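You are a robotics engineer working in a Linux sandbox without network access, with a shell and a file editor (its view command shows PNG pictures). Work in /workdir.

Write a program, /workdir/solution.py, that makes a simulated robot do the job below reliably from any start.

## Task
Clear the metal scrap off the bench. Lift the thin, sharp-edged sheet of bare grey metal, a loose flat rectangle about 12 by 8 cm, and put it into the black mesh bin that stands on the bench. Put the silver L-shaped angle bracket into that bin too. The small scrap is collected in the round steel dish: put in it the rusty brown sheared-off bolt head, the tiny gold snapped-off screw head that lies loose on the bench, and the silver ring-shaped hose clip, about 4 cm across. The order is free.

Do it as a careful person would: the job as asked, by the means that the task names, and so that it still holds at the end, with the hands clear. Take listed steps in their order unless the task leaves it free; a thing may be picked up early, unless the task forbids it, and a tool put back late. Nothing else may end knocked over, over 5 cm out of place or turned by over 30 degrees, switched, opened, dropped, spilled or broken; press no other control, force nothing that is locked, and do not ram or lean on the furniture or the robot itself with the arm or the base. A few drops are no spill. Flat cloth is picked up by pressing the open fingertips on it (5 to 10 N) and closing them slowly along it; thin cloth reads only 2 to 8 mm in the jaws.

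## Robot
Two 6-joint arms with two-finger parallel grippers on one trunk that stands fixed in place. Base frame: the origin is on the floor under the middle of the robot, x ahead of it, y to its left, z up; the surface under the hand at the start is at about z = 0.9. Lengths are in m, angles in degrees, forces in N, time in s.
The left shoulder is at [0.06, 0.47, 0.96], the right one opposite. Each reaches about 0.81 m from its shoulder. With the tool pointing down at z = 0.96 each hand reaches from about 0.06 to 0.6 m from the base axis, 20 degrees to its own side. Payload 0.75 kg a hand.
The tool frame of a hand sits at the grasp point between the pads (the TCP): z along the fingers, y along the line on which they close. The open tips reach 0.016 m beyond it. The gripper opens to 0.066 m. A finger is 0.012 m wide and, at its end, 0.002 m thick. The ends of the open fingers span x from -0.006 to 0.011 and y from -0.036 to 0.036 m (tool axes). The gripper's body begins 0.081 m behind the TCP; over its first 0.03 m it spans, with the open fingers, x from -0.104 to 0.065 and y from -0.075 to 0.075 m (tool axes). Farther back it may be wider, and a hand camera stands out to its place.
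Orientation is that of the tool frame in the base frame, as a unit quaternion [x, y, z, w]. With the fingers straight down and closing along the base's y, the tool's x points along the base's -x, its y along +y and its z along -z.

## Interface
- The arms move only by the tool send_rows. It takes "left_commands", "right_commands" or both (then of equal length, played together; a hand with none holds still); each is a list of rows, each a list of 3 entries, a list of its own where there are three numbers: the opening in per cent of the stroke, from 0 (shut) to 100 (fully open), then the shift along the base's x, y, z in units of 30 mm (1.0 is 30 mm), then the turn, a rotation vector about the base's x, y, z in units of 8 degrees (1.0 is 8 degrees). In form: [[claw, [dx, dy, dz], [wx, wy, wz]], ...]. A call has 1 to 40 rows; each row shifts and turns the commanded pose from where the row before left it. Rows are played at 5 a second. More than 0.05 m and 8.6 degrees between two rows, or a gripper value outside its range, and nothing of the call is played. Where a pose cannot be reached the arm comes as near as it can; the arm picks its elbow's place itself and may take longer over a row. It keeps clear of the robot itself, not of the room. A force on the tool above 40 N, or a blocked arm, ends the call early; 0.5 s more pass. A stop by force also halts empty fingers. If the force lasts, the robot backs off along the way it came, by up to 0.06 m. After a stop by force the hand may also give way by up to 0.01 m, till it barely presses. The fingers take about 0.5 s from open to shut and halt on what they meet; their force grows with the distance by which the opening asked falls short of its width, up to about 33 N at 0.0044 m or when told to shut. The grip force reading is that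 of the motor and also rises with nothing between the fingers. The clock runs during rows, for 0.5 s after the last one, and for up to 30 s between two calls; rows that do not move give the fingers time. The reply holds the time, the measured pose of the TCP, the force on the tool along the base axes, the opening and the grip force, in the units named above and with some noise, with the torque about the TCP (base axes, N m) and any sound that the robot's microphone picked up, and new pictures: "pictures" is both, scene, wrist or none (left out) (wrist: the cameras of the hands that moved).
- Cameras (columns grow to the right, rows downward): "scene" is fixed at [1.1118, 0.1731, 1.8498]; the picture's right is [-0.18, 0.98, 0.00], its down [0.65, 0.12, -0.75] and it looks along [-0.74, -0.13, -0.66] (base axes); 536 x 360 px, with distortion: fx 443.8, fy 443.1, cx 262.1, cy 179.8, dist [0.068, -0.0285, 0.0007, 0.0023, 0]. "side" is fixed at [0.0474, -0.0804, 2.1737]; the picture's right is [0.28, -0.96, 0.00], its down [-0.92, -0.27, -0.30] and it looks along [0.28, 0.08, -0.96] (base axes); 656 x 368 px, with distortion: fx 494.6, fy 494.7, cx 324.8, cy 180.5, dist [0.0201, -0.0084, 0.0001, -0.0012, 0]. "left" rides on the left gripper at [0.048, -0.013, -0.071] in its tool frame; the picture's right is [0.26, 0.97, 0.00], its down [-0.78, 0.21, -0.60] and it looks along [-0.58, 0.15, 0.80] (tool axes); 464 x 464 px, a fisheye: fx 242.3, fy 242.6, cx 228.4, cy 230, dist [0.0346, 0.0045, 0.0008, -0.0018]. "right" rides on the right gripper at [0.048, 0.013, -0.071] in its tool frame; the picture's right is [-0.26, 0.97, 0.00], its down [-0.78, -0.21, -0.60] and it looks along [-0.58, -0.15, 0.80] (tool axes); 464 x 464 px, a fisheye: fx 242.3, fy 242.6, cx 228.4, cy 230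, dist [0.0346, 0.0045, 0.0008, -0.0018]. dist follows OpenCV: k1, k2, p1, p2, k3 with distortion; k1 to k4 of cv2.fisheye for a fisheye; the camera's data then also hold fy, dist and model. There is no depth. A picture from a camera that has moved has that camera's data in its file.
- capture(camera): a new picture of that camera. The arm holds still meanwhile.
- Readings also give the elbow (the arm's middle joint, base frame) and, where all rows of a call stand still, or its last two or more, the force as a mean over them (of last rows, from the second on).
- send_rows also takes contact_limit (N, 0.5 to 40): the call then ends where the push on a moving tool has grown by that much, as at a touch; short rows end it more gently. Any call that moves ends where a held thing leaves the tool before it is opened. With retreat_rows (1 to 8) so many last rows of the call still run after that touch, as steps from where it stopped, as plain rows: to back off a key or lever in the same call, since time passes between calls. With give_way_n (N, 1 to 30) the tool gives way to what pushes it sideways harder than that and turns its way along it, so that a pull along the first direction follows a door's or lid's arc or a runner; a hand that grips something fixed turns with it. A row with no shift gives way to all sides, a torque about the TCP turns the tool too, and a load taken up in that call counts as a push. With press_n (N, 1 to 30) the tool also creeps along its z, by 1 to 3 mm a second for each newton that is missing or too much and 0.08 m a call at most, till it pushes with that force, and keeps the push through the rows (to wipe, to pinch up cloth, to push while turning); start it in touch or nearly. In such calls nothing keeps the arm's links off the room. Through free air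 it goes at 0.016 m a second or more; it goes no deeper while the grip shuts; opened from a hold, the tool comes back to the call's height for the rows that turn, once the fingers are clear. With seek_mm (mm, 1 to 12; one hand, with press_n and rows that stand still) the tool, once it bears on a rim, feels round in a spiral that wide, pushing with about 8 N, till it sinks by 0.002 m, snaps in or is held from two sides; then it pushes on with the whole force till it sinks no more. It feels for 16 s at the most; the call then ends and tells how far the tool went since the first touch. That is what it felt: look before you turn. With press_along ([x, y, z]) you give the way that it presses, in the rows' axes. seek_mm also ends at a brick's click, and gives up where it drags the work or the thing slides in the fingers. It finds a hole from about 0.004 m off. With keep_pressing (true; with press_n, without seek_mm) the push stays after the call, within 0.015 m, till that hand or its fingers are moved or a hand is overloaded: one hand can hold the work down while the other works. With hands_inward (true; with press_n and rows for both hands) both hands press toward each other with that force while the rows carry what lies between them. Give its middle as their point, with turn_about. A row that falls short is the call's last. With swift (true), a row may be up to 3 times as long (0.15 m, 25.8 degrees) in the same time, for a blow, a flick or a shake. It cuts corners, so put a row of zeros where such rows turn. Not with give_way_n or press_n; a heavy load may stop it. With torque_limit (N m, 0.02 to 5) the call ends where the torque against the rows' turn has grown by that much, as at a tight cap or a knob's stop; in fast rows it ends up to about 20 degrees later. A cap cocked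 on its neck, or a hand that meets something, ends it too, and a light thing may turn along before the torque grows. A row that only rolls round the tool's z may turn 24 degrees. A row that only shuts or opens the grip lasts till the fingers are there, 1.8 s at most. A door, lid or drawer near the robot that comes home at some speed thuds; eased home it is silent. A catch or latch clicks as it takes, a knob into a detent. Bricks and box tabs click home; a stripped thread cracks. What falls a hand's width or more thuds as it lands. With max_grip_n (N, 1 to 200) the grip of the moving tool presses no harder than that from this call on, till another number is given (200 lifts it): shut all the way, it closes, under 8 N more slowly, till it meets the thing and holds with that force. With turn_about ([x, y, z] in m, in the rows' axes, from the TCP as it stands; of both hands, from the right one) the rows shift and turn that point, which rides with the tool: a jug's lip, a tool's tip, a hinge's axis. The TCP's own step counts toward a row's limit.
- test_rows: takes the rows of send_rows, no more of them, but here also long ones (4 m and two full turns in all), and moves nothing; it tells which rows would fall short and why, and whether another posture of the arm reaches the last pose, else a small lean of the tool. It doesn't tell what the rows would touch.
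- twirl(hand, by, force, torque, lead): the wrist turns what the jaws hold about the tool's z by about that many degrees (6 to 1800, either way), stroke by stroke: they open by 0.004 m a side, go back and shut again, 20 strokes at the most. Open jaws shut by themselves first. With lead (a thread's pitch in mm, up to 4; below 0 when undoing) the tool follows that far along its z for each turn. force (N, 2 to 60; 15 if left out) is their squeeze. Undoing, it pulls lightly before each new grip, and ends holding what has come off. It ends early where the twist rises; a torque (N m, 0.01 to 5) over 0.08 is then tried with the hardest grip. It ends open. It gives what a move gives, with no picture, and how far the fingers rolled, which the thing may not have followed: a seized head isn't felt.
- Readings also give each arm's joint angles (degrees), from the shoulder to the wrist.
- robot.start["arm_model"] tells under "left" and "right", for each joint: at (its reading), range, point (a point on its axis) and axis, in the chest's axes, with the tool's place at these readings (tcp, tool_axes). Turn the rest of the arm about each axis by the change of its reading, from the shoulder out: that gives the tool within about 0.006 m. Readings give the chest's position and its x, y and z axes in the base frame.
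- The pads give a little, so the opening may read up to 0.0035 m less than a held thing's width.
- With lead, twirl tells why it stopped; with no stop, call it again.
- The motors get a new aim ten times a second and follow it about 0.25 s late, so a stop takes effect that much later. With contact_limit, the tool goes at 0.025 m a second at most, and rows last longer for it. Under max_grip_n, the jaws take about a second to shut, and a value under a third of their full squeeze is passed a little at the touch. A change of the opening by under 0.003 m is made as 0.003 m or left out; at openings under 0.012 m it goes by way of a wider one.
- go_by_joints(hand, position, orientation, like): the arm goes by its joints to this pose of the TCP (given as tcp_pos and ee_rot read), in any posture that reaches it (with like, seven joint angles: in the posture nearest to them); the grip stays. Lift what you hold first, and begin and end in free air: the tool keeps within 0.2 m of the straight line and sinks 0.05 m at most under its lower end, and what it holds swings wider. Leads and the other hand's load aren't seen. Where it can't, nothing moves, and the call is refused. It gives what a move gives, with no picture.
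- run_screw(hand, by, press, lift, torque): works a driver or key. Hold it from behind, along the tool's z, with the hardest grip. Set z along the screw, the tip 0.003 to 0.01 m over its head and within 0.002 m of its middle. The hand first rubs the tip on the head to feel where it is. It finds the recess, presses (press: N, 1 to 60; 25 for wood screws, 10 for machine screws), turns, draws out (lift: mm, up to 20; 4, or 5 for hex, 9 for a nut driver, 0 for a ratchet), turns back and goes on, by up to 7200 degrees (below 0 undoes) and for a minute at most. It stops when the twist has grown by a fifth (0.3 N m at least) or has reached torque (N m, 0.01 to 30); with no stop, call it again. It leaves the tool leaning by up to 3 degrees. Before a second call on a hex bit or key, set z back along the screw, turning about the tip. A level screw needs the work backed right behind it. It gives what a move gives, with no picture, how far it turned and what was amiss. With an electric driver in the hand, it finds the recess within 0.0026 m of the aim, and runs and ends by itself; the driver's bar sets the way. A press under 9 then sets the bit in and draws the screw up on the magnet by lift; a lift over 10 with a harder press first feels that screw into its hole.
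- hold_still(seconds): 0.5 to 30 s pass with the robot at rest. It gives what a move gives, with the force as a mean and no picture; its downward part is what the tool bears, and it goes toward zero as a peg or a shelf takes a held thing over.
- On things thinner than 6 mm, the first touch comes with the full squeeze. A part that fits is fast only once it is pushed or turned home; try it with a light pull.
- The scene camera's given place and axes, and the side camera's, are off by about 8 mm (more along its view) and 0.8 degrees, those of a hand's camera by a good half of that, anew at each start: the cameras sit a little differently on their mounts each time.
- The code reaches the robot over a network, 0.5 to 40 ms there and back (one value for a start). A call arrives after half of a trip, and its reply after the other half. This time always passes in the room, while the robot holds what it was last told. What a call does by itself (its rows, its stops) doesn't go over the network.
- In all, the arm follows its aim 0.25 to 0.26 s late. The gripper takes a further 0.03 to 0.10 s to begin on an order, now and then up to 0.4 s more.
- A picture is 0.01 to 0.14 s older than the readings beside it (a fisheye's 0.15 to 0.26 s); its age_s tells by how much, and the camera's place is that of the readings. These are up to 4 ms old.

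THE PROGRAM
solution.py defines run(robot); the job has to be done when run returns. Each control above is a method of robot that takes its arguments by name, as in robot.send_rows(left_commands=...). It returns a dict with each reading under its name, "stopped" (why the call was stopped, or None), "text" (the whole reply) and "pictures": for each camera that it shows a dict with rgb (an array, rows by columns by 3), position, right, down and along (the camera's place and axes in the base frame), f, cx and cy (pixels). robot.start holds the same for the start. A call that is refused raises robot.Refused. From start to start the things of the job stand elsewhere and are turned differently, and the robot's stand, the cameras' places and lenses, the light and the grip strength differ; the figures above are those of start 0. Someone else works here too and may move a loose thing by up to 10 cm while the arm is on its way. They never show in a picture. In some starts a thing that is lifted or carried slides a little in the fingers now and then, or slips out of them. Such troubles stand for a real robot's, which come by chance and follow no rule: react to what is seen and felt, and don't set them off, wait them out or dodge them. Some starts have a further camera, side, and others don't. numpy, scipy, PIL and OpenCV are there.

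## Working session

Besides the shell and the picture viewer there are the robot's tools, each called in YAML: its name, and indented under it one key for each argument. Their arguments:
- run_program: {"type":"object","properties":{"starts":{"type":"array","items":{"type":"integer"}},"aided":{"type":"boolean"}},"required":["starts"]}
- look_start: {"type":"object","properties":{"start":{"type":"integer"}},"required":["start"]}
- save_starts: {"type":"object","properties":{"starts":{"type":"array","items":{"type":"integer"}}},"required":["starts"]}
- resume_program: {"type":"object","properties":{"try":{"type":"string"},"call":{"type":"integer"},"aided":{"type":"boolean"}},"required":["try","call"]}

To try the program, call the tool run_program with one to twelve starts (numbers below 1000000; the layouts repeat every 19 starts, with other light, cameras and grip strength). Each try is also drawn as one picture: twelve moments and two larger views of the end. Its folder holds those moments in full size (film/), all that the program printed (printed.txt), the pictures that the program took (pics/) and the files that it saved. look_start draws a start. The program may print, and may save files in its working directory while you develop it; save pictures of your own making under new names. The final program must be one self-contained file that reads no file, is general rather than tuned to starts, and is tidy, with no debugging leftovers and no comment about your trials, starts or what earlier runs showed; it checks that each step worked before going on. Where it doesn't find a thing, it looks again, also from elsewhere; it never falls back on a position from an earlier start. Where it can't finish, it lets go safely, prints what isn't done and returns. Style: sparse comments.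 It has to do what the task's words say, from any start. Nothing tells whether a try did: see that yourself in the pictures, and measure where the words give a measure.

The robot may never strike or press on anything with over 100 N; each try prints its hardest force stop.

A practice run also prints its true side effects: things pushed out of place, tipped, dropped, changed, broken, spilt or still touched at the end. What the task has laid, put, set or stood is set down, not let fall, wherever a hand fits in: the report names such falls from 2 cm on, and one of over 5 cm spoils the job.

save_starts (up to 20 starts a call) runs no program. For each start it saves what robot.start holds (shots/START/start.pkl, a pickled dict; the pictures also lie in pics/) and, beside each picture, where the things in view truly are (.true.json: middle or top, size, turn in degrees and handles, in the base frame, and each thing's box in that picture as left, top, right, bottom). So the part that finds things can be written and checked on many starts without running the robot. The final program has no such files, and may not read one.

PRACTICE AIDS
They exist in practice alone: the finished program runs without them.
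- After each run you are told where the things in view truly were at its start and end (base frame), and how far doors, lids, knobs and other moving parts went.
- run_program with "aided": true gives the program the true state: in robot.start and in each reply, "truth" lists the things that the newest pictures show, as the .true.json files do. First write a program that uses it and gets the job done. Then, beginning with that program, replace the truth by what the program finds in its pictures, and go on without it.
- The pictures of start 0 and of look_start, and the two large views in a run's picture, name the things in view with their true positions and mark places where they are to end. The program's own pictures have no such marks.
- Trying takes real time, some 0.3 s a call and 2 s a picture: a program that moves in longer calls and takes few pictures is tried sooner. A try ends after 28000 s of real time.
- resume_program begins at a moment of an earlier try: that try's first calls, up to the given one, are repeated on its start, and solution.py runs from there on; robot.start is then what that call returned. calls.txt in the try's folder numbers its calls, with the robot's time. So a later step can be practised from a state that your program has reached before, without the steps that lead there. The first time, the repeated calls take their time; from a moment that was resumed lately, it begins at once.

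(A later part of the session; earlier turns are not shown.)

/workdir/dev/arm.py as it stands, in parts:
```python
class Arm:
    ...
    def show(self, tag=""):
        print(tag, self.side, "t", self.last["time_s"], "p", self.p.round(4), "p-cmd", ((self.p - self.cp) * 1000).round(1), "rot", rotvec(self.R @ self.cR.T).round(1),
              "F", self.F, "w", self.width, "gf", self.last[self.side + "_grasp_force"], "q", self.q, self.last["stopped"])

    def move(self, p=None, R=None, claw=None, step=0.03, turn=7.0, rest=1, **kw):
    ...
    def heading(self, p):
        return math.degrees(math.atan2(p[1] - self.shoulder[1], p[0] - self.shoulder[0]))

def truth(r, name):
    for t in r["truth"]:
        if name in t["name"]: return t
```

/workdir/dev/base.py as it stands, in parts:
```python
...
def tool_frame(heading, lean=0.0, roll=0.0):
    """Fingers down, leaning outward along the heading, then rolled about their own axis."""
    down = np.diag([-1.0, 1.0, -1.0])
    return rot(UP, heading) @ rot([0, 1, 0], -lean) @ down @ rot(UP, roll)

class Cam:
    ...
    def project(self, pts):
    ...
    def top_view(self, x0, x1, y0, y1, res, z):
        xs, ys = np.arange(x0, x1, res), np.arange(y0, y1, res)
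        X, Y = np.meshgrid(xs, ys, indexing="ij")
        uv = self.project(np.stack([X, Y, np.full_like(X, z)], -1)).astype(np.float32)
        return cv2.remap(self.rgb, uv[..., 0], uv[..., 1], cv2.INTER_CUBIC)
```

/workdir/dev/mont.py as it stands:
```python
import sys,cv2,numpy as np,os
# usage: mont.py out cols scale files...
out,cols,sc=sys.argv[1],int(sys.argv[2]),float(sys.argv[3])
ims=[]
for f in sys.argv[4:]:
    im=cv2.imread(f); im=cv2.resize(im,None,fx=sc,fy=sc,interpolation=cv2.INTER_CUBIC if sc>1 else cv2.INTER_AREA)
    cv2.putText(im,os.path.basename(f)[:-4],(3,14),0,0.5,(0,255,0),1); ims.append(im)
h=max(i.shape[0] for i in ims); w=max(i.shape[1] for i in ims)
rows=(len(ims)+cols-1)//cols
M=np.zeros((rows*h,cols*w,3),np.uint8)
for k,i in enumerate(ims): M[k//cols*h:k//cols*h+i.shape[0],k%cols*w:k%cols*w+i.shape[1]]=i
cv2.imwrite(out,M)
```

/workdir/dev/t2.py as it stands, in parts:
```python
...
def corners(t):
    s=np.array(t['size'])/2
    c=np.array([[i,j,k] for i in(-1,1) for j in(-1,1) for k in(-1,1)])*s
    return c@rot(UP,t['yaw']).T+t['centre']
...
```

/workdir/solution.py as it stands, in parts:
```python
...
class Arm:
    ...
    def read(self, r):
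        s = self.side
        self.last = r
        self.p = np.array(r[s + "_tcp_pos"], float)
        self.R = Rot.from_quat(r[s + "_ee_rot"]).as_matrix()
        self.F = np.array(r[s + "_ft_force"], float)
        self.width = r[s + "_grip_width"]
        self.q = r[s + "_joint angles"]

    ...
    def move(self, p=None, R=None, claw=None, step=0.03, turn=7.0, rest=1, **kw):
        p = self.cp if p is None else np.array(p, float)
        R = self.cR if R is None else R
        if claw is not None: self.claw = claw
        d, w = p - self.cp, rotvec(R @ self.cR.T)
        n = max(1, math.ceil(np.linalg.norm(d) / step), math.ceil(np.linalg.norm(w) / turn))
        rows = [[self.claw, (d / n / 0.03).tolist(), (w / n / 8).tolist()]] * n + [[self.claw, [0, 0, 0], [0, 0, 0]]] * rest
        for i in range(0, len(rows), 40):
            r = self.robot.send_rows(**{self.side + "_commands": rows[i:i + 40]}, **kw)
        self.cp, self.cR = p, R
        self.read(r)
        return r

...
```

run_program:
  starts: [0]
  aided: true

```text
start 0: the program ran to its end; ended at 49 s after 26 calls; force stops 0; side effects: none; picture: runs/006_start0/film.png
truly, at the start (base frame, m): box cover plate middle [0.38, -0.42, 0.901], turned -90.0 degrees; waste paper basket middle [0.517, -0.136, 1.045], turned 179.0 degrees; angle bracket middle [0.465, -0.41, 0.925], turned -13.0 degrees; sheared bolt head middle [0.343, 0.09, 0.905], turned -147.0 degrees; steel parts dish middle [0.484, 0.115, 0.921], turned 11.0 degrees; snapped screw head middle [0.26, -0.064, 0.904], turned 51.0 degrees; hose clip middle [0.283, 0.036, 0.906], turned 137.0 degrees
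truly, at the end (base frame, m): box cover plate middle [0.547, -0.161, 0.905], turned -135.0 degrees; waste paper basket middle [0.518, -0.136, 1.045], turned 179.0 degrees; angle bracket middle [0.465, -0.41, 0.925], turned -13.0 degrees; sheared bolt head middle [0.343, 0.09, 0.905], turned -147.0 degrees; steel parts dish middle [0.484, 0.115, 0.921], turned 11.0 degrees; hose clip middle [0.283, 0.036, 0.906], turned 137.0 degrees
truly, parts that move: clear bit cover turns from 0 (shut) to 200 (open) degrees: 200 at the start, 200 to 200 on the way, 200 at the end; purple case lid turns from 0 (shut) to 191 (open) degrees: 190.6 at the start, 190.6 to 190.6 on the way, 190.6 at the end
 148.6, -79.2, 81.1, 69.2] None
grip right t 31.1 p [ 0.2275 -0.2511  0.9191] p-cmd [ 0.7 -1.3  0.2] rot [-0.1 -0.1  0.3] F [-2.9  8.7 -8.2] w 0.0027 gf 32.6 q [97.3, 11.5, 0.0, 148.7, -79.3, 81.3, 69.8] None
{'name': 'box cover plate', 'centre': [0.268, -0.249, 0.909], 'size': [0.12, 0.08, 0.003], 'yaw': -89.0, 'tilt': 10, 'foot_top_z': [0.9, 0.917]}
lift right t 33.1 p [ 0.2273 -0.2534  0.9724] p-cmd [ 0.5 -3.6 -6.5] rot [-1.9  0.4  0.8] F [  2.3  -1.4 -14.6] w 0.0023 gf 33.1 q [97.3, -2.4, 0.0, 147.7, -77.1, 83.8, 53.4] None
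{'name': 'box cover plate', 'centre': [0.268, -0.25, 0.96], 'size': [0.12, 0.08, 0.003], 'yaw': -89.0, 'tilt': 14, 'foot_top_z': [0.946, 0.974]}
lift right t 36.6 p [ 0.2981 -0.3314  1.094 ] p-cmd [-1.9 -1.4 -6. ] rot [0.1 0.5 0.1] F [ -4.7  -0.9 -10.8] w 0.0023 gf 33.3 q [23.6, -43.3, 0.0, 130.0, 12.0, 50.1, -16.7] None
{'name': 'box cover plate', 'centre': [0.324, -0.311, 1.067], 'size': [0.12, 0.08, 0.003], 'yaw': -142.0, 'tilt': 90, 'foot_top_z': [0.996, 1.137]}
lift right t 38.8 p [ 0.3291 -0.2808  1.2953] p-cmd [-0.9 -0.8 -4.7] rot [-0.3  0.3  0.1] F [ -5.2  -6.3 -15.3] w 0.0023 gf 32.6 q [34.0, -31.0, 0.0, 91.3, 2.1, 60.3, -2.2] None
{'name': 'box cover plate', 'centre': [0.359, -0.256, 1.277], 'size': [0.12, 0.08, 0.003], 'yaw': -140.0, 'tilt': 89, 'foot_top_z': [1.205, 1.349]}
over right t 40.7 p [ 0.4718 -0.1715  1.2943] p-cmd [ 3.2 -0.1 -5.7] rot [-0.3  0.5 -0. ] F [-15.6 -12.8 -23.1] w 0.0023 gf 33.1 q [35.8, 6.2, 0.0, 51.8, 0.2, 67.6, -0.3] None
in right t 42.5 p [ 0.4933 -0.155   1.1643] p-cmd [ 0.5 -1.3 -5.7] rot [-0.4  0.3 -0.1] F [-24.7 -17.9 -22.7] w 0.0023 gf 33.4 q [36.0, 27.6, 0.0, 32.8, -0.1, 95.1, -0.1] None
{'name': 'box cover plate', 'centre': [0.509, -0.141, 1.126], 'size': [0.12, 0.08, 0.003], 'yaw': -142.0, 'tilt': 90, 'foot_top_z': [1.065, 1.188]}
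drop right t 45.5 p [ 0.4932 -0.1557  1.1637] p-cmd [ 0.4 -2.  -6.3] rot [-0.6  0.4 -0.1] F [9.7 6.2 9.7] w 0.0395 gf 0.2 q [36.1, 27.6, 0.0, 33.0, -0.2, 95.1, -0.1] None
{'name': 'box cover plate', 'centre': [0.547, -0.161, 0.905], 'size': [0.12, 0.08, 0.003], 'yaw': -135.0, 'tilt': 180, 'foot_top_z': [0.904, 0.907]}
over right t 47.2 p [ 0.4782 -0.1647  1.283 ] p-cmd [  9.6   6.7 -17. ] rot [-1.   1.6 -0. ] F [18.5 13.4 20. ] w 0.0395 gf 0.1 q [36.1, 8.1, 0.0, 51.0, 0.1, 67.9, -0.1] None
away right t 49.2 p [ 0.3349 -0.2765  1.2973] p-cmd [ 4.9  3.5 -2.7] rot [-0.2  0.5  0.2] F [ 7.2  8.2 11.8] w 0.0395 gf 0.1 q [33.9, -29.6, 0.0, 89.9, 2.5, 60.2, -2.4] None
```

```bash
cd /workdir; P=runs/006_start0/pics; python3 dev/mont.py pics/a.png 4 0.75 $(ls $P/*right.png | sed -n '3,14p'); ls -la runs/006_start0/calls.txt runs/006_start0/solution.py
```

```text
-rw-r--r-- 1 agent agent  508 Jan  1  1970 runs/006_start0/calls.txt
-rw-r--r-- 1 agent agent 7056 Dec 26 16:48 runs/006_start0/solution.py
```

View /workdir/pics/a.png

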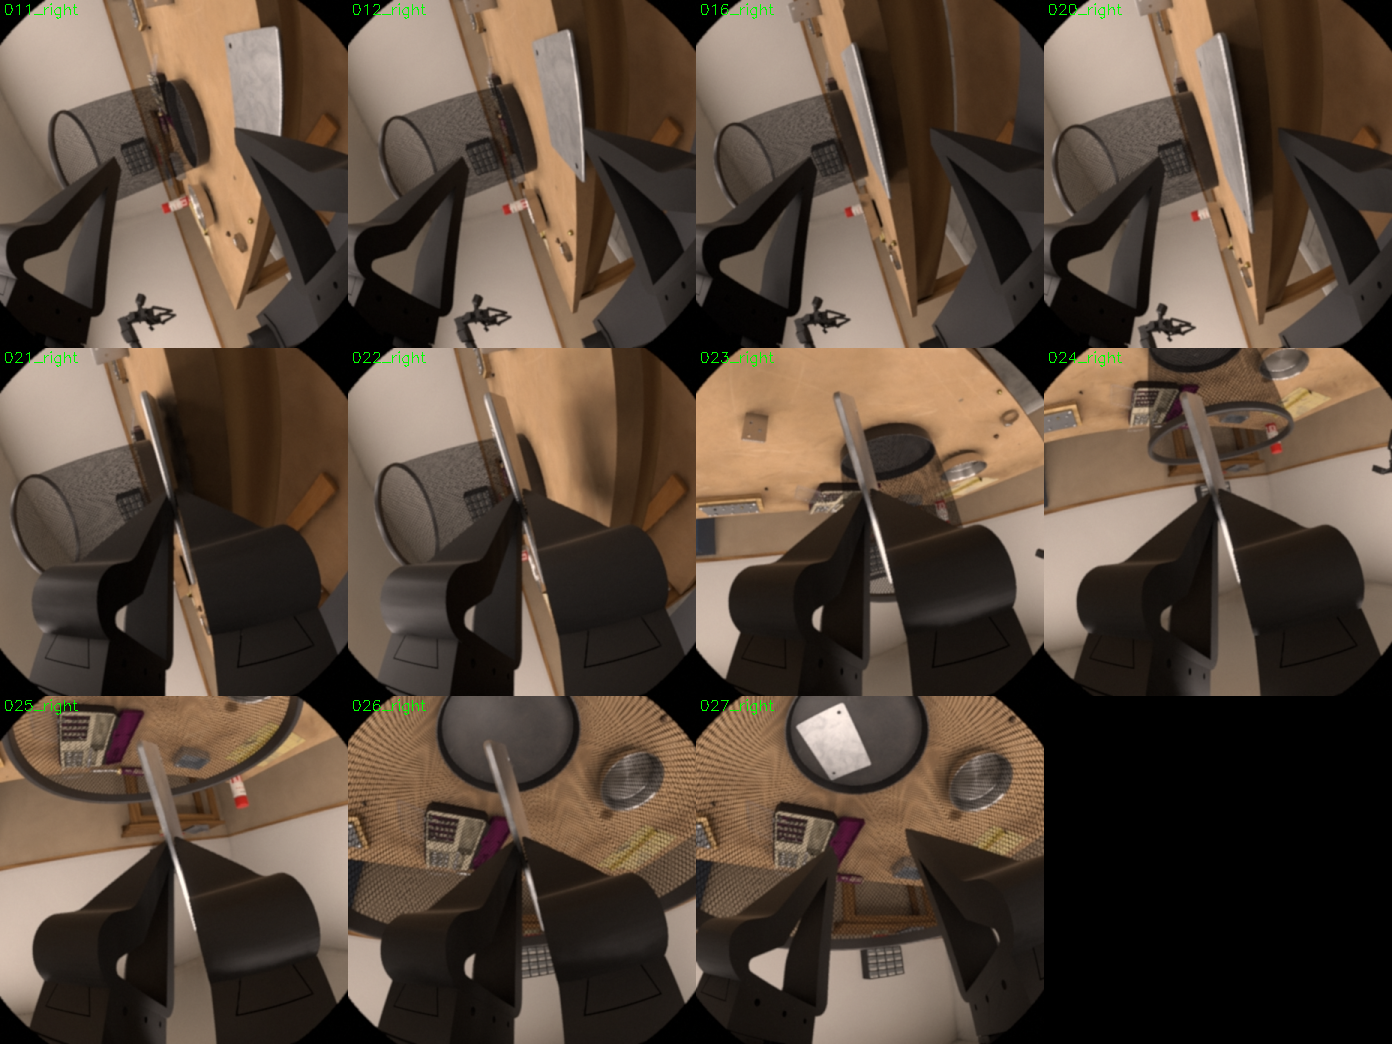

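```bash
cd /workdir; cat > dev/e5.py <<'E'
import pickle

def run(robot):
    np.set_printoptions(suppress=True, linewidth=200)
    log = []
    def note(r, side):
        p = dict(r["pictures"][side]); p["rgb"] = cv2.imencode(".png", p["rgb"])[1]
        log.append(dict(side=side, pic=p, truth=r["truth"], p=r[side + "_tcp_pos"], quat=r[side + "_ee_rot"], q=r[side + "_joint angles"], w=r[side + "_grip_width"]))
    b = np.array(truth(robot.start, "basket")["centre"])
    def clear(p):
        d = p[:2] - b[:2]; n = np.linalg.norm(d)
        return p if n > 0.27 else np.r_[b[:2] + d / n * 0.27, p[2]]
    for side, ys, names in (("right", (-0.55, -0.38, -0.2), ("bracket", "plate")), ("left", (0.4, 0.22, 0.05), ("dish", "bolt", "hose", "snapped"))):
        a = Arm(robot, side); home = a.cp.copy()
        note(robot.start, side)
        for y in ys:
            p = clear(np.array([0.28, y, 1.08]))
            r = a.move(p, tool_frame(a.heading(p) * 0.6, -8), pictures="wrist"); note(r, side)
        for n in names:
            t = None
            for l in log[::-1] + [robot.start]:
                t = t or truth(l, n)
            if t is None: continue
            c = np.array(t["centre"])
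            for z in ((1.04, 0.99) if n in ("bracket", "dish", "plate") else (1.0, 0.95)):
                p = clear(np.array([c[0], c[1], z]))
                if np.linalg.norm((p - a.shoulder)[:2]) > 0.56: continue
                via = np.array([min(a.cp[0], p[0], b[0] - 0.26), (a.cp[1] + p[1]) / 2, 1.04])
                if np.linalg.norm(clear((a.cp + p) / 2) - (a.cp + p) / 2) > 0.02: a.move(via)
                if a.cp[2] < 1.0 and np.linalg.norm(a.cp[:2] - p[:2]) > 0.01: a.move([a.cp[0], a.cp[1], 1.02])
                r = a.move(p, tool_frame(a.heading(p)), pictures="wrist"); note(r, side)
        a.move([a.cp[0], a.cp[1], 1.04])
        a.move([0.25, a.cp[1], 1.08])
        a.move(home, tool_frame(0))
    pickle.dump(log, open("log.pkl", "wb"))
E
cat dev/base.py dev/arm.py dev/e5.py > solution.py
```

```text
(no output)
```

run_program:
  starts: [1,3,13]
  aided: true

```text
start 1: the program ran to its end; ended at 46 s after 28 calls; force stops 0; side effects: none; picture: runs/007_start1/film.png
truly, at the start (base frame, m): box cover plate middle [0.38, -0.32, 0.901], turned -90.0 degrees; waste paper basket middle [0.553, -0.115, 1.045], turned 180.0 degrees; angle bracket middle [0.466, -0.317, 0.925], turned -75.0 degrees; sheared bolt head middle [0.296, 0.21, 0.905], turned 175.0 degrees; steel parts dish middle [0.458, 0.262, 0.921], turned -76.0 degrees; snapped screw head middle [0.317, 0.11, 0.904], turned 31.0 degrees; hose clip middle [0.27, 0.011, 0.906], turned 1.0 degrees
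truly, at the end (base frame, m): box cover plate middle [0.38, -0.32, 0.901], turned -90.0 degrees; waste paper basket middle [0.553, -0.115, 1.045], turned 180.0 degrees; angle bracket middle [0.466, -0.317, 0.925], turned -75.0 degrees; sheared bolt head middle [0.296, 0.21, 0.905], turned 175.0 degrees; steel parts dish middle [0.458, 0.262, 0.921], turned -76.0 degrees; snapped screw head middle [0.317, 0.11, 0.904], turned 31.0 degrees; hose clip middle [0.27, 0.011, 0.906], turned 1.0 degrees
truly, parts that move: clear bit cover turns from 0 (shut) to 200 (open) degrees: 200 at the start, 200 to 200 on the way, 200 at the end; purple case lid turns from 0 (shut) to 191 (open) degrees: 190.6 at the start, 190.6 to 190.6 on the way, 190.6 at the end

start 3: the program ran to its end; ended at 51 s after 29 calls; force stops 0; side effects: none; picture: runs/007_start3/film.png
truly, at the start (base frame, m): box cover plate middle [0.38, -0.12, 0.901], turned -90.0 degrees; waste paper basket middle [0.508, 0.127, 1.045], turned -174.0 degrees; angle bracket middle [0.461, -0.289, 0.925], turned 157.0 degrees; sheared bolt head middle [0.363, 0.452, 0.905], turned -68.0 degrees; steel parts dish middle [0.502, 0.377, 0.921], turned -70.0 degrees; snapped screw head middle [0.29, 0.095, 0.904], turned -149.0 degrees; hose clip middle [0.272, 0.211, 0.906], turned -147.0 degrees; ten millimetre washer middle [0.57, -0.615, 0.901], turned -65.0 degrees; ten millimetre nut middle [0.6, -0.565, 0.904], turned -90.0 degrees
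truly, at the end (base frame, m): box cover plate middle [0.38, -0.12, 0.901], turned -90.0 degrees; waste paper basket middle [0.539, 0.142, 1.045], turned 169.0 degrees; angle bracket middle [0.461, -0.289, 0.925], turned 157.0 degrees; sheared bolt head middle [0.363, 0.452, 0.905], turned -68.0 degrees; steel parts dish middle [0.502, 0.377, 0.921], turned -70.0 degrees; hose clip middle [0.272, 0.211, 0.906], turned -147.0 degrees; ten millimetre washer middle [0.57, -0.615, 0.901], turned -65.0 degrees; ten millimetre nut middle [0.6, -0.565, 0.904], turned -90.0 degrees
truly, parts that move: clear bit cover turns from 0 (shut) to 200 (open) degrees: 200 at the start, 200 to 200 on the way, 200 at the end; purple case lid turns from 0 (shut) to 191 (open) degrees: 190.6 at the start, 190.6 to 190.6 on the way, 190.6 at the end; shaft clip slides from 0 (shut) to 2 (open) mm: -0 at the start, -0 to -0 on the way, -0 at the end

start 13: the program ran to its end; ended at 46 s after 26 calls; force stops 0; side effects: none; picture: runs/007_start13/film.png
truly, at the start (base frame, m): box cover plate middle [0.43, -0.37, 0.901], turned -90.0 degrees; waste paper basket middle [0.58, -0.15, 1.045], turned -90.0 degrees; angle bracket middle [0.509, -0.335, 0.925], turned 19.0 degrees; sheared bolt head middle [0.316, 0.213, 0.905], turned 163.0 degrees; steel parts dish middle [0.531, 0.233, 0.921], turned 26.0 degrees; snapped screw head middle [0.415, -0.118, 0.904], turned 166.0 degrees; hose clip middle [0.438, 0.09, 0.906], turned 171.0 degrees
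truly, at the end (base frame, m): box cover plate middle [0.43, -0.37, 0.901], turned -90.0 degrees; waste paper basket middle [0.58, -0.15, 1.045], turned -90.0 degrees; angle bracket middle [0.509, -0.335, 0.925], turned 19.0 degrees; steel parts dish middle [0.531, 0.233, 0.921], turned 26.0 degrees; snapped screw head middle [0.415, -0.118, 0.904], turned 166.0 degrees; hose clip middle [0.438, 0.09, 0.906], turned 171.0 degrees
truly, parts that move: clear bit cover turns from 0 (shut) to 200 (open) degrees: 200 at the start, 200 to 200 on the way, 200 at the end; purple case lid turns from 0 (shut) to 191 (open) degrees: 190.6 at the start, 190.6 to 190.6 on the way, 190.6 at the end
```

```bash
cd /workdir; ls runs/*/ | tail -32; find . -name 'log*.pkl' | xargs ls -la
```

```text
film
film.png
pics
printed.txt
solution.py

runs/007_start1/:
calls.txt
film
film.png
log.pkl
pics
printed.txt
solution.py

runs/007_start13/:
calls.txt
film
film.png
log.pkl
pics
printed.txt
solution.py

runs/007_start3/:
calls.txt
film
film.png
log.pkl
pics
printed.txt
solution.py
-rw-r--r-- 1 agent agent 6651671 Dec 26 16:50 ./runs/007_start1/log.pkl
-rw-r--r-- 1 agent agent 5207909 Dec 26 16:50 ./runs/007_start13/log.pkl
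-rw-r--r-- 1 agent agent 5789595 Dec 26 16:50 ./runs/007_start3/log.pkl
```

```bash
cd /workdir; cat > dev/t3.py <<'E'
import sys,pickle,json; sys.path.insert(0,'/workdir/dev')
from base import *
L=pickle.load(open(sys.argv[1],'rb'))
ims=[]
for l in L:
    p=l['pic']; p['rgb']=cv2.imdecode(p['rgb'],1); c=Cam(p)
    x,y=c.pos[:2]
    im=c.top_view(x-0.12,x+0.24,y-0.18,y+0.18,0.0013,0.9)[...,::-1].copy()
    for t in l['truth']:
        if any(k in t['name'] for k in('plate','bracket','bolt','hose','snapped','dish','basket')):
            cv2.drawMarker(im,(int((t['centre'][1]-y+0.18)/0.0013),int((t['centre'][0]-x+0.12)/0.0013)),(255,0,0),0,5)
    ims.append(im[:276,:276])
while len(ims)%5: ims.append(ims[0]*0)
cv2.imwrite('/workdir/pics/a.png',np.vstack([np.hstack(ims[i:i+5]) for i in range(0,len(ims),5)]))
E
python3 dev/t3.py runs/007_start1/log.pkl
```

```text
(no output)
```

View /workdir/pics/a.png

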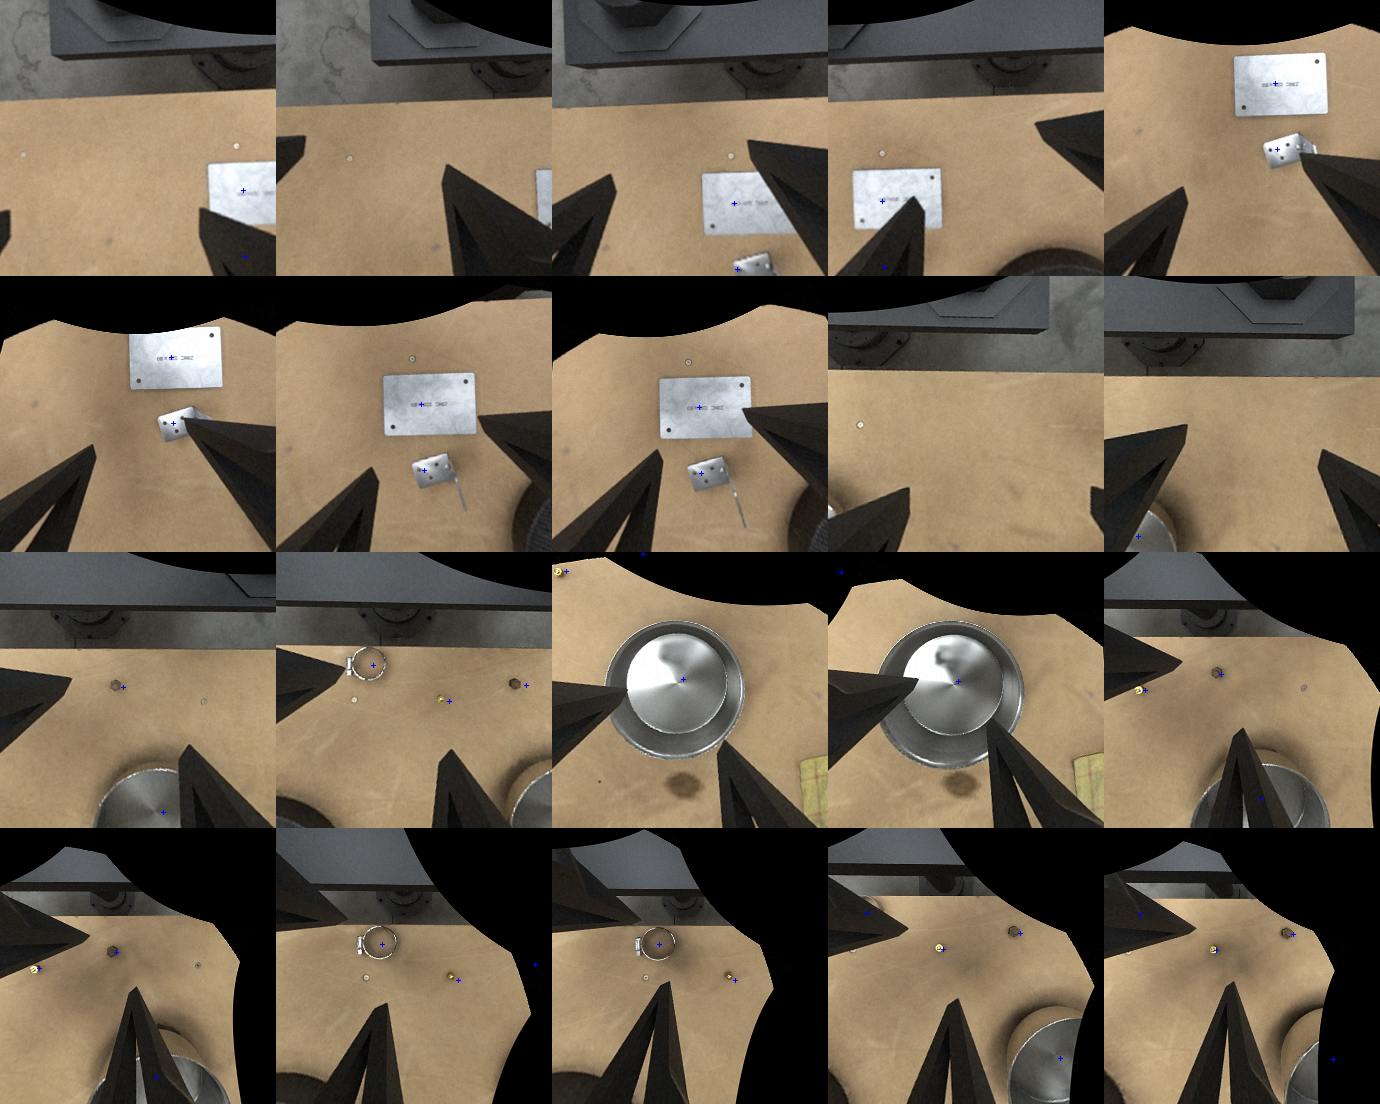

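```bash
cd /workdir; cat > dev/e6.py <<'E'
import pickle

def run(robot):
    np.set_printoptions(suppress=True, linewidth=200)
    log = []
    a, b = Arm(robot, "left"), Arm(robot, "right")
    a.move([0.2, 0.28, 1.2], tool_frame(-85, 40)); a.show()
    for roll in (0, 90, -90, -160):
        b.move([0.2, -0.15, 1.08], tool_frame(0, 0, roll)); b.show()
        p = robot.capture(camera="left")
        log.append(dict(pic=p["pictures"]["left"], p=b.p, R=b.R, q=b.q))
    pickle.dump(log, open("log.pkl", "wb"))
E
cat dev/base.py dev/arm.py dev/e6.py > solution.py
```

```text
(no output)
```

run_program:
  starts: [16]
  aided: true

```text
start 16: the program ran to its end; ended at 19 s after 9 calls; force stops 0; side effects: none; picture: runs/008_start16/film.png
truly, at the start (base frame, m): box cover plate middle [0.43, -0.42, 0.901], turned -90.0 degrees; waste paper basket middle [0.606, -0.248, 1.045], turned 0.0 degrees; angle bracket middle [0.438, -0.559, 0.925], turned 104.0 degrees; sheared bolt head middle [0.408, 0.26, 0.905], turned -40.0 degrees; steel parts dish middle [0.536, 0.184, 0.921], turned -82.0 degrees; snapped screw head middle [0.372, -0.049, 0.904], turned 111.0 degrees; hose clip middle [0.443, 0.015, 0.906], turned -10.0 degrees
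truly, at the end (base frame, m): box cover plate middle [0.43, -0.42, 0.901], turned -90.0 degrees; waste paper basket middle [0.606, -0.248, 1.045], turned 0.0 degrees; angle bracket middle [0.438, -0.559, 0.925], turned 104.0 degrees; sheared bolt head middle [0.408, 0.26, 0.905], turned -40.0 degrees; steel parts dish middle [0.536, 0.184, 0.921], turned -82.0 degrees; snapped screw head middle [0.372, -0.049, 0.904], turned 111.0 degrees; hose clip middle [0.443, 0.015, 0.906], turned -10.0 degrees
 left t 3.6 p [0.2021 0.2806 1.1993] p-cmd [ 2.1  0.6 -0.7] rot [0.2 0.6 0.3] F [ 8.  -0.3 10.3] w 0.066 gf 0.0 q [25.1, -36.5, 0.0, 103.7, 33.7, 90.3, -52.3] None
 right t 6.7 p [ 0.1981 -0.1525  1.0792] p-cmd [-1.9 -2.5 -0.8] rot [-0.9 -0.1 -0.1] F [ -4.7 -11.2  -5.5] w 0.066 gf 0.1 q [66.8, -1.9, 0.0, 88.6, -0.5, 94.1, 66.8] None
 right t 10.1 p [ 0.1984 -0.1506  1.0791] p-cmd [-1.6 -0.6 -0.9] rot [-1.3  0.3  0.4] F [-2.3 -4.2 -1.4] w 0.066 gf 0.1 q [66.7, -1.3, 0.0, 87.9, -0.3, 94.6, 156.2] None
 right t 16.1 p [ 0.1996 -0.1481  1.0768] p-cmd [-0.4  1.9 -3.2] rot [-0.3  0.5 -0.2] F [2.5 4.6 0.6] w 0.066 gf 0.1 q [66.4, -1.3, 0.0, 88.3, 0.3, 93.5, -23.4] None
 right t 19.0 p [ 0.1985 -0.1503  1.0772] p-cmd [-1.5 -0.3 -2.8] rot [-0.8  0.9 -0.3] F [-2.9 -7.8 -4.6] w 0.066 gf 0.1 q [66.2, -1.3, 0.0, 88.3, 0.5, 94.2, -93.5] None
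```

```bash
cd /workdir; cat > dev/t4.py <<'E'
import sys,pickle,json; sys.path.insert(0,'/workdir/dev')
from base import *
L=pickle.load(open('runs/008_start16/log.pkl','rb'))
ims=[]
for l in L:
    c=Cam(l['pic']); res=0.0008
    X,Z=np.meshgrid(np.arange(-0.25,0.15,res),np.arange(0.33,-0.05,-res))
    uv=c.project(l['p']+np.stack([X,X*0,Z],-1)).astype(np.float32)
    im=cv2.remap(c.rgb,uv[...,0],uv[...,1],cv2.INTER_CUBIC)[...,::-1]
    im=(255*(im/255.)**0.6).astype(np.uint8).copy()
    for x in np.arange(-0.25,0.15,0.05): cv2.line(im,(int((x+0.25)/res),0),(int((x+0.25)/res),999),(0,255,0) if abs(x)>1e-3 else (0,0,255),1)
    for z in np.arange(0,0.33,0.05): cv2.line(im,(0,int((0.33-z)/res)),(999,int((0.33-z)/res)),(0,255,0),1)
    ims.append(im)
cv2.imwrite('/workdir/pics/a.png',np.vstack([np.hstack(ims[:2]),np.hstack(ims[2:])]))
E
python3 dev/t4.py
```

```text
(no output)
```

View /workdir/pics/a.png

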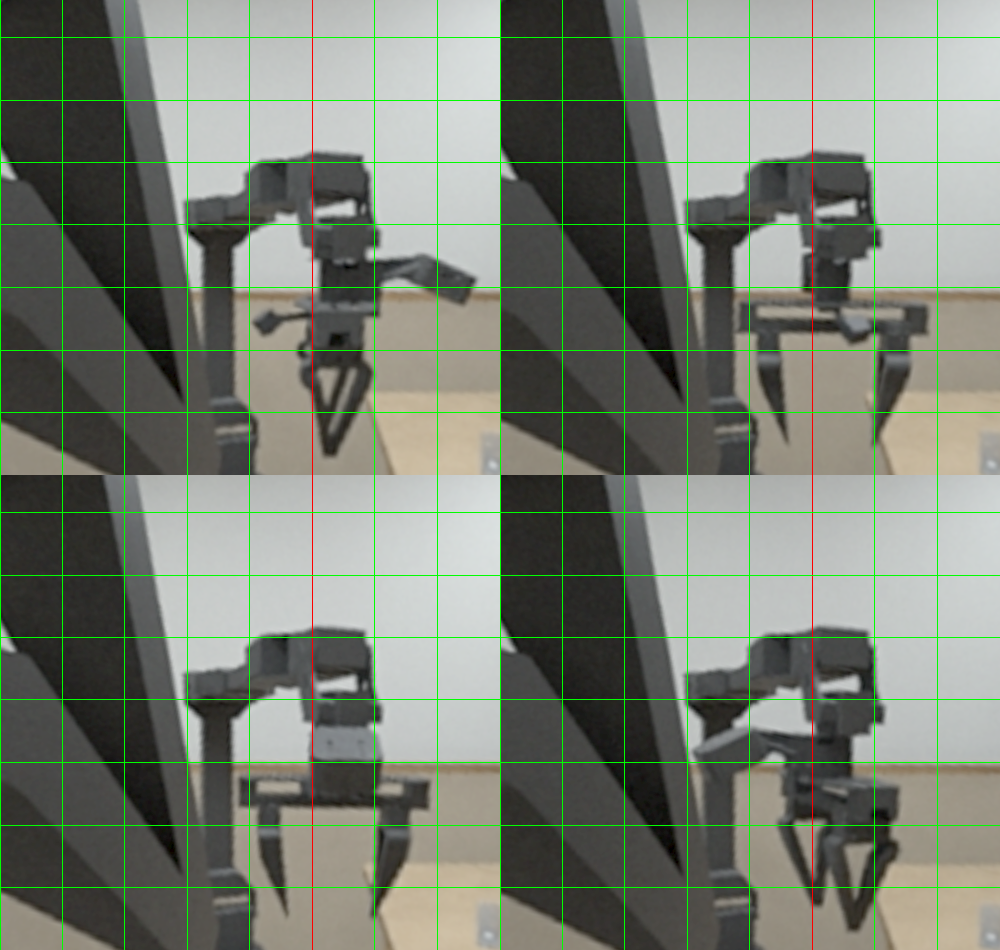

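```bash
mkdir -p /workdir/src; cd /workdir; cat > src/a_geom.py <<'E'
"""Clears the metal scrap off the bench: sheet and bracket into the bin, small parts into the dish."""
import itertools
import math

import cv2
import numpy as np
from scipy import ndimage, optimize
from scipy.spatial.transform import Rotation

BENCH = 0.9
TIP = 0.016
STAND_TOP, STAND_FRONT = 0.833, 0.185
BIN_FOOT, BIN_RIM, BIN_HEIGHT, BIN_BAND = 0.109, 0.127, 0.287, 0.028
DISH_RIM, DISH_HEIGHT, DISH_FLOOR = 0.072, 0.042, 0.014
SHEET = np.array([0.12, 0.08])
LEG, LEG_WIDTH = 0.05, 0.035
CLIP_RADIUS, CLIP_HEIGHT = 0.0205, 0.012
STROKE = 0.066
UP = np.array([0.0, 0.0, 1.0])


class Setback(Exception):
    """A step did not work out; the thing has to be looked for and tried again."""


def norm(v):
    return np.linalg.norm(v, axis=-1)


def wrap(deg, period=360.0):
    return (deg + period / 2) % period - period / 2


def toward(deg):
    a = np.radians(deg)
    return np.stack([np.cos(a), np.sin(a)], -1)


def bearing(v):
    return np.degrees(np.arctan2(v[..., 1], v[..., 0]))


def at(xy, z):
    xy = np.asarray(xy, float)[..., :2]
    return np.concatenate([xy, np.broadcast_to(z, xy.shape[:-1])[..., None]], -1)


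def turn(axis, deg):
    """Rotation matrices about the x (0), y (1) or z (2) axis."""
    a = np.radians(deg)
    i, j = (axis + 1) % 3, (axis + 2) % 3
    m = np.zeros(np.shape(a) + (3, 3))
    m[..., axis, axis] = 1
    m[..., i, i] = m[..., j, j] = np.cos(a)
    m[..., j, i], m[..., i, j] = np.sin(a), -np.sin(a)
    return m


def turn_between(old, new):
    return np.degrees(Rotation.from_matrix(new @ old.T).as_rotvec())


def tool_frame(heading, lean=0.0, roll=0.0):
    """Fingers down, then leaning to point along the heading, then rolled about their own axis."""
    return turn(2, heading) @ turn(1, 180.0 - lean) @ turn(2, roll)


def grid(*axes):
    return np.stack(np.meshgrid(*axes, indexing="ij"), -1).reshape(-1, len(axes))


def circle(count):
    return toward(np.arange(count) * 360.0 / count)

E
cat > src/c_arm.py <<'E'

# ---------------------------------------------------------------- arms

class Room:
    """What the arms have to keep clear of."""

    def __init__(self):
        self.bin = None
        self.dish = None
        self.edge = STAND_FRONT + 0.05
        self.lumps = {}

    def bin_gap(self, pts):
        if self.bin is None:
            return np.full(pts.shape[:-1], 1.0)
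        here = np.stack([norm(pts[..., :2] - self.bin) - BIN_FOOT, pts[..., 2] - BENCH], -1)
        wall = np.array([BIN_RIM - BIN_FOOT, BIN_HEIGHT])
        along = np.clip(here @ wall / (wall @ wall), 0, 1)
        return norm(here - along[..., None] * wall) - 0.004

    def low_gap(self, pts, skip=()):
        """Distance to the dish and to what lies about, each taken as an upright cylinder."""
        lumps = dict(self.lumps)
        if self.dish is not None:
            lumps["dish"] = (self.dish, DISH_RIM + 0.003, DISH_HEIGHT)
        gap = np.full(pts.shape[:-1], 1.0)
        for name, (xy, radius, height) in lumps.items():
            if name not in skip:
                gap = np.minimum(gap, corner_gap(norm(pts[..., :2] - xy) - radius, pts[..., 2] - BENCH - height))
        return gap

    def top_gap(self, pts):
        bench = corner_gap(self.edge - pts[..., 0], pts[..., 2] - BENCH)
        stand = corner_gap(pts[..., 0] - STAND_FRONT, pts[..., 2] - STAND_TOP)
        return np.minimum(bench, stand)


def corner_gap(a, b):
    return np.where((a > 0) & (b > 0), np.hypot(a, b), np.maximum(a, b))


class Arm:
    LIMITS = np.array([[-150, 150], [-98, 66], [10, 170], [-160, 160], [12, 122], [-162, 162]], float)
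    BODY = np.array([
        [0.017, 0.06, -0.09, 0.02], [-0.017, 0.06, -0.09, 0.02], [0.017, -0.06, -0.09, 0.02],
        [-0.017, -0.06, -0.09, 0.02], [0, 0.025, -0.09, 0.034], [0, -0.025, -0.09, 0.034],
        [0.046, 0, -0.08, 0.023], [-0.098, 0.014, -0.117, 0.02], [-0.098, -0.014, -0.117, 0.02],
        [-0.06, 0, -0.128, 0.026], [0, 0, -0.13, 0.036], [0, 0, -0.165, 0.042], [0, 0, -0.2, 0.043]])
    NO_LOAD = np.zeros((0, 4))

    def __init__(self, robot, side, room):
        self.robot, self.side, self.room = robot, side, room
        model = robot.start["arm_model"][side]
        joints = np.array(model["point"], float)
        upper = joints[3] - joints[1]
        self.shoulder = joints[1] + robot.start["chest position"]
        self.lengths = norm(upper), norm(joints[5] - joints[3]), norm(model["tcp"] - joints[5])
        self.crank = math.degrees(math.atan2(upper[0], upper[2])) - model["at"][1]
        self.other = None
        self.claw = 100.0
        self.load = self.NO_LOAD
        self.read(robot.start)
        self.aim, self.aim_rot = self.pos.copy(), self.rot.copy()
        self.home = self.pos.copy(), self.rot.copy()

    def read(self, reply):
        self.pos = np.array(reply[self.side + "_tcp_pos"], float)
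        self.rot = Rotation.from_quat(reply[self.side + "_ee_rot"]).as_matrix()
        self.force = np.array(reply[self.side + "_ft_force"], float)
        self.width = float(reply[self.side + "_grip_width"])

    def heading_to(self, xy):
        return float(bearing(xy[:2] - self.shoulder[:2]))

    def forward(self, q):
        """Elbow, wrist, TCP and tool axes for rows of joint angles."""
        waist = turn(2, q[..., 0])
        elbow = self.shoulder + self.lengths[0] * (waist @ turn(1, q[..., 1] + self.crank))[..., 2]
        fore = waist @ turn(1, q[..., 1] + q[..., 2])
        wrist = elbow + self.lengths[1] * fore[..., 2]
        rot = fore @ turn(2, q[..., 3]) @ turn(1, q[..., 4]) @ turn(2, q[..., 5])
        return elbow, wrist, wrist + self.lengths[2] * rot[..., 2], rot

    def inverse(self, pos, rot):
        """Joint angles with the elbow up, and whether they lie well within the joints' ranges."""
        a, b, c = self.lengths
        w = pos - c * rot[..., 2] - self.shoulder
        d = norm(w)
        bend = np.arccos(np.clip((d * d - a * a - b * b) / (2 * a * b), -1, 1))
        upper = np.arctan2(norm(w[..., :2]), w[..., 2]) - np.arctan2(b * np.sin(bend), a + b * np.cos(bend))
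        waist, fore = bearing(w), np.degrees(upper + bend)
        m = np.swapaxes(turn(2, waist) @ turn(1, fore), -1, -2) @ rot
        lift = np.degrees(upper) - self.crank
        q = np.stack([waist, lift, fore - lift, bearing(m[..., 2]),
                      np.degrees(np.arccos(np.clip(m[..., 2, 2], -1, 1))),
                      np.degrees(np.arctan2(m[..., 2, 1], -m[..., 2, 0]))], -1)
        return q, self.within(q) & (d < a + b - 0.008) & (norm(w[..., :2]) > 0.09)

    def within(self, q):
        return np.all((q >= self.LIMITS[:, 0]) & (q <= self.LIMITS[:, 1]), -1)

    def spheres(self, q, opening=None, load=None):
        """Centres and radii of balls that cover the forearm, the hand and its load."""
        half = (self.width if opening is None else opening) / 2
        fingers = [[0, s * (half + y), z, r] for s in (-1, 1)
                   for y, z, r in ((0.001, 0.01, 0.007), (0.004, -0.01, 0.013), (0.012, -0.042, 0.026))]
        hand = np.vstack([fingers, self.BODY, self.load if load is None else load])
        elbow, wrist, pos, rot = self.forward(q)
        steps = np.linspace(0, 0.88, 8)[:, None]
        fore = elbow[..., None, :] + steps * (wrist - elbow)[..., None, :]
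        centres = np.concatenate([pos[..., None, :] + hand[:, :3] @ np.swapaxes(rot, -1, -2), fore], -2)
        return centres, np.concatenate([hand[:, 3], np.full(len(steps), 0.035)])

    def gaps(self, q, opening=None, load=None, skip=()):
        """Free space toward the bin, the low things, and the bench and stand."""
        pts, radii = self.spheres(q, opening, load)
        room = self.room
        return np.stack([(g - radii).min(-1) for g in
                         (room.bin_gap(pts), room.low_gap(pts, skip), room.top_gap(pts))], -1)

    def room_to_move(self, q):
        tcp = self.forward(q)[2]
        apart = norm(tcp - self.other.pos) - 0.24
        over_bench = tcp[..., 0] - self.room.edge if len(self.load) else np.ones_like(apart)
        return np.concatenate([self.gaps(q), apart[..., None], over_bench[..., None]], -1)

    def plan(self, goal):
        """Joint-space corners of a short free path, by way of up to two resting postures."""
        start = self.inverse(self.aim, self.aim_rot)[0]
        ends = self.room_to_move(np.array([start, goal]))
        reach, height, lean, heading = grid([0.22, 0.32, 0.42, 0.5], [1.0, 1.08, 1.2, 1.33], [0, 30, 65],
                                            np.linspace(start[0], goal[0], 5).tolist()
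                                            + [start[0] - 20, start[0] + 20, goal[0] - 20, goal[0] + 20]).T
        vias, ok = self.inverse(at(self.shoulder[:2] + reach[:, None] * toward(heading), height),
                                tool_frame(heading, lean))
        vias = vias[ok]
        vias = np.vstack([np.c_[vias[:, :5], np.full(len(vias), roll)] for roll in (start[5], goal[5])])

        def cost(a, b):
            return norm((a - b) * [1, 1, 1, 0.5, 0.5, 0.2])

        for margin in (0.045, 0.03, 0.018):
            wanted = np.array([margin, 0.03, 0.03, 0.03, 0.04])

            def free(a, b, gap_a, gap_b):
                t = np.linspace(0, 1, int(cost(a, b) / 2.0) + 3)[:, None]
                ease = np.clip(cost(a, b) * np.array([t, 1 - t]) / 25.0 - 0.4, 0, 1)
                need = np.minimum(*(np.minimum(g, wanted) * (1 - e) + wanted * e for g, e in zip((gap_a, gap_b), ease)))
                return np.all(self.room_to_move(a + t * (b - a)) >= need - 0.004)

            if free(start, goal, *ends):
                return [start, goal]
            open_vias = vias[np.all(self.room_to_move(vias) >= wanted, -1)]
            open_vias = open_vias[np.argsort(cost(start, open_vias) + cost(open_vias, goal))][:250]
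            first, last = [], []
            for via in open_vias:
                out, back = free(start, via, ends[0], wanted), free(via, goal, wanted, ends[1])
                if out and back:
                    return [start, via, goal]
                first += [via] * bool(out)
                last += [via] * bool(back)
            pairs = sorted(itertools.product(first[:30], last[:30]),
                           key=lambda v: cost(start, v[0]) + cost(*v) + cost(v[1], goal))
            for a, b in pairs[:300]:
                if free(a, b, wanted, wanted):
                    return [start, a, b, goal]
        raise Setback("no free path for the %s arm" % self.side)

    def play(self, poses):
        """Sends the poses as rows, then a row of rest."""
        poses = list(poses)
        poses.append(poses[-1])
        for i in range(0, len(poses), 40):
            rows = []
            for pos, rot in poses[i:i + 40]:
                rows.append([self.claw, ((pos - self.aim) / 0.03).tolist(),
                             (turn_between(self.aim_rot, rot) / 8.0).tolist()])
                self.aim, self.aim_rot = pos, rot
            reply = self.robot.send_rows(**{self.side + "_commands": rows})
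            self.read(reply)
            if reply["stopped"]:
                self.aim, self.aim_rot = self.pos.copy(), self.rot.copy()
                raise Setback("the %s arm was stopped: %s" % (self.side, reply["stopped"]))
        return reply

    def follow(self, corners, step=0.03):
        poses = []
        for a, b in zip(corners, corners[1:]):
            _, _, pos, rot = self.forward(np.linspace(a, b, 25))
            swing = max(norm(turn_between(r0, r1)) for r0, r1 in zip(rot, rot[1:]))
            count = math.ceil(24 * max(norm(np.diff(pos, axis=0)).max() / step, swing / 7.0, 0.01))
            _, _, pos, rot = self.forward(np.linspace(a, b, count + 1)[1:])
            poses += list(zip(pos, rot)) + [(pos[-1], rot[-1])]
        self.play(poses[:-1])

    def travel(self, pos, rot):
        self.follow(self.plan(self.inverse(np.asarray(pos, float), rot)[0]), 0.022 if len(self.load) else 0.03)

    def shift(self, by, step=0.015):
        """Moves the aim along a straight line."""
        count = max(1, math.ceil(norm(by) / step))
        self.play((self.aim + np.asarray(by) * (i + 1) / count, self.aim_rot) for i in range(count))

    def settle(self, pos, tolerance=0.002, tries=3):
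        """Works the soft arm to a place by its readings."""
        for _ in range(tries):
            if norm(pos - self.pos) > tolerance:
                self.shift(pos - self.pos)

    def jaws(self, opening):
        self.claw = float(np.clip(100.0 * opening / STROKE, 0, 100))
        return self.play([(self.aim, self.aim_rot)] * 3)

E
cat > dev/e7.py <<'E'
import pickle

def truth(r, name):
    for t in r["truth"]:
        if name in t["name"]: return t

def run(robot):
    np.set_printoptions(suppress=True, linewidth=200)
    log = []
    room = Room()
    L, R = Arm(robot, "left", room), Arm(robot, "right", room)
    L.other, R.other = R, L
    def note(r, a, tag):
        p = dict(r["pictures"][a.side]); p["rgb"] = cv2.imencode(".png", p["rgb"])[1]
        log.append(dict(side=a.side, pic=p, truth=r["truth"], p=a.pos, R=a.rot, w=a.width, tag=tag))
    room.bin = np.array(truth(robot.start, "basket")["centre"][:2])
    room.dish = np.array(truth(robot.start, "dish")["centre"][:2])
    rng = np.random.default_rng(int(abs(room.bin[0]) * 1e4))
    def look(a, xy, h, tag, hd=None):
        best = None
        for dh in range(-90, 91, 15):
            for lean in (-10, 0, 10, 20, 30):
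                for back in (0, 0.04, 0.08, 0.12):
                    heading = (a.heading_to(xy) if hd is None else hd) + dh
                    p, r = at(xy - back * toward(heading), BENCH + TIP + h), tool_frame(heading, lean)
                    q, ok = a.inverse(p, r)
                    if ok and a.gaps(q)[0] > 0.035 and a.gaps(q)[1] > 0.015:
                        c = abs(dh) / 60 + abs(lean + (10 if h > 0.14 else 0)) / 15 + back / 0.04
                        if best is None or c < best[0]: best = c, p, r
        if best is None: return print("none", tag)
        try:
            a.travel(*best[1:])
        except Setback as e:
            return print(tag, e)
        note(robot.capture(camera=a.side), a, tag)
    for a, ys, names in ((R, (-0.55, -0.38, -0.2), ("bracket", "plate")), (L, (0.4, 0.22, 0.05), ("dish", "bolt", "hose", "snapped"))):
        note(robot.start, a, "start")
        for y in ys:
            look(a, np.array([0.33, y]), 0.16, "survey")
        for n in names:
            t = None
            for l in log[::-1] + [robot.start]:
                t = t or truth(l, n)
            if t is None: continue
            c = np.array(t["centre"][:2])
            if n == "bracket":
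                room.lumps[n] = (c, 0.035, 0.05)
                for k in (-45, 0, 45): look(a, c + rng.normal(0, 0.015, 2), 0.09, n, a.heading_to(c) + k)
                continue
            for h in ((0.09,) if n in ("dish", "plate") else (0.08, 0.035)):
                look(a, c + rng.normal(0, h / 10, 2), h, n)
        a.travel(*a.home)
    pickle.dump(log, open("log.pkl", "wb"))
E
cat src/a_geom.py src/c_arm.py dev/e7.py > solution.py
```

```text
(no output)
```

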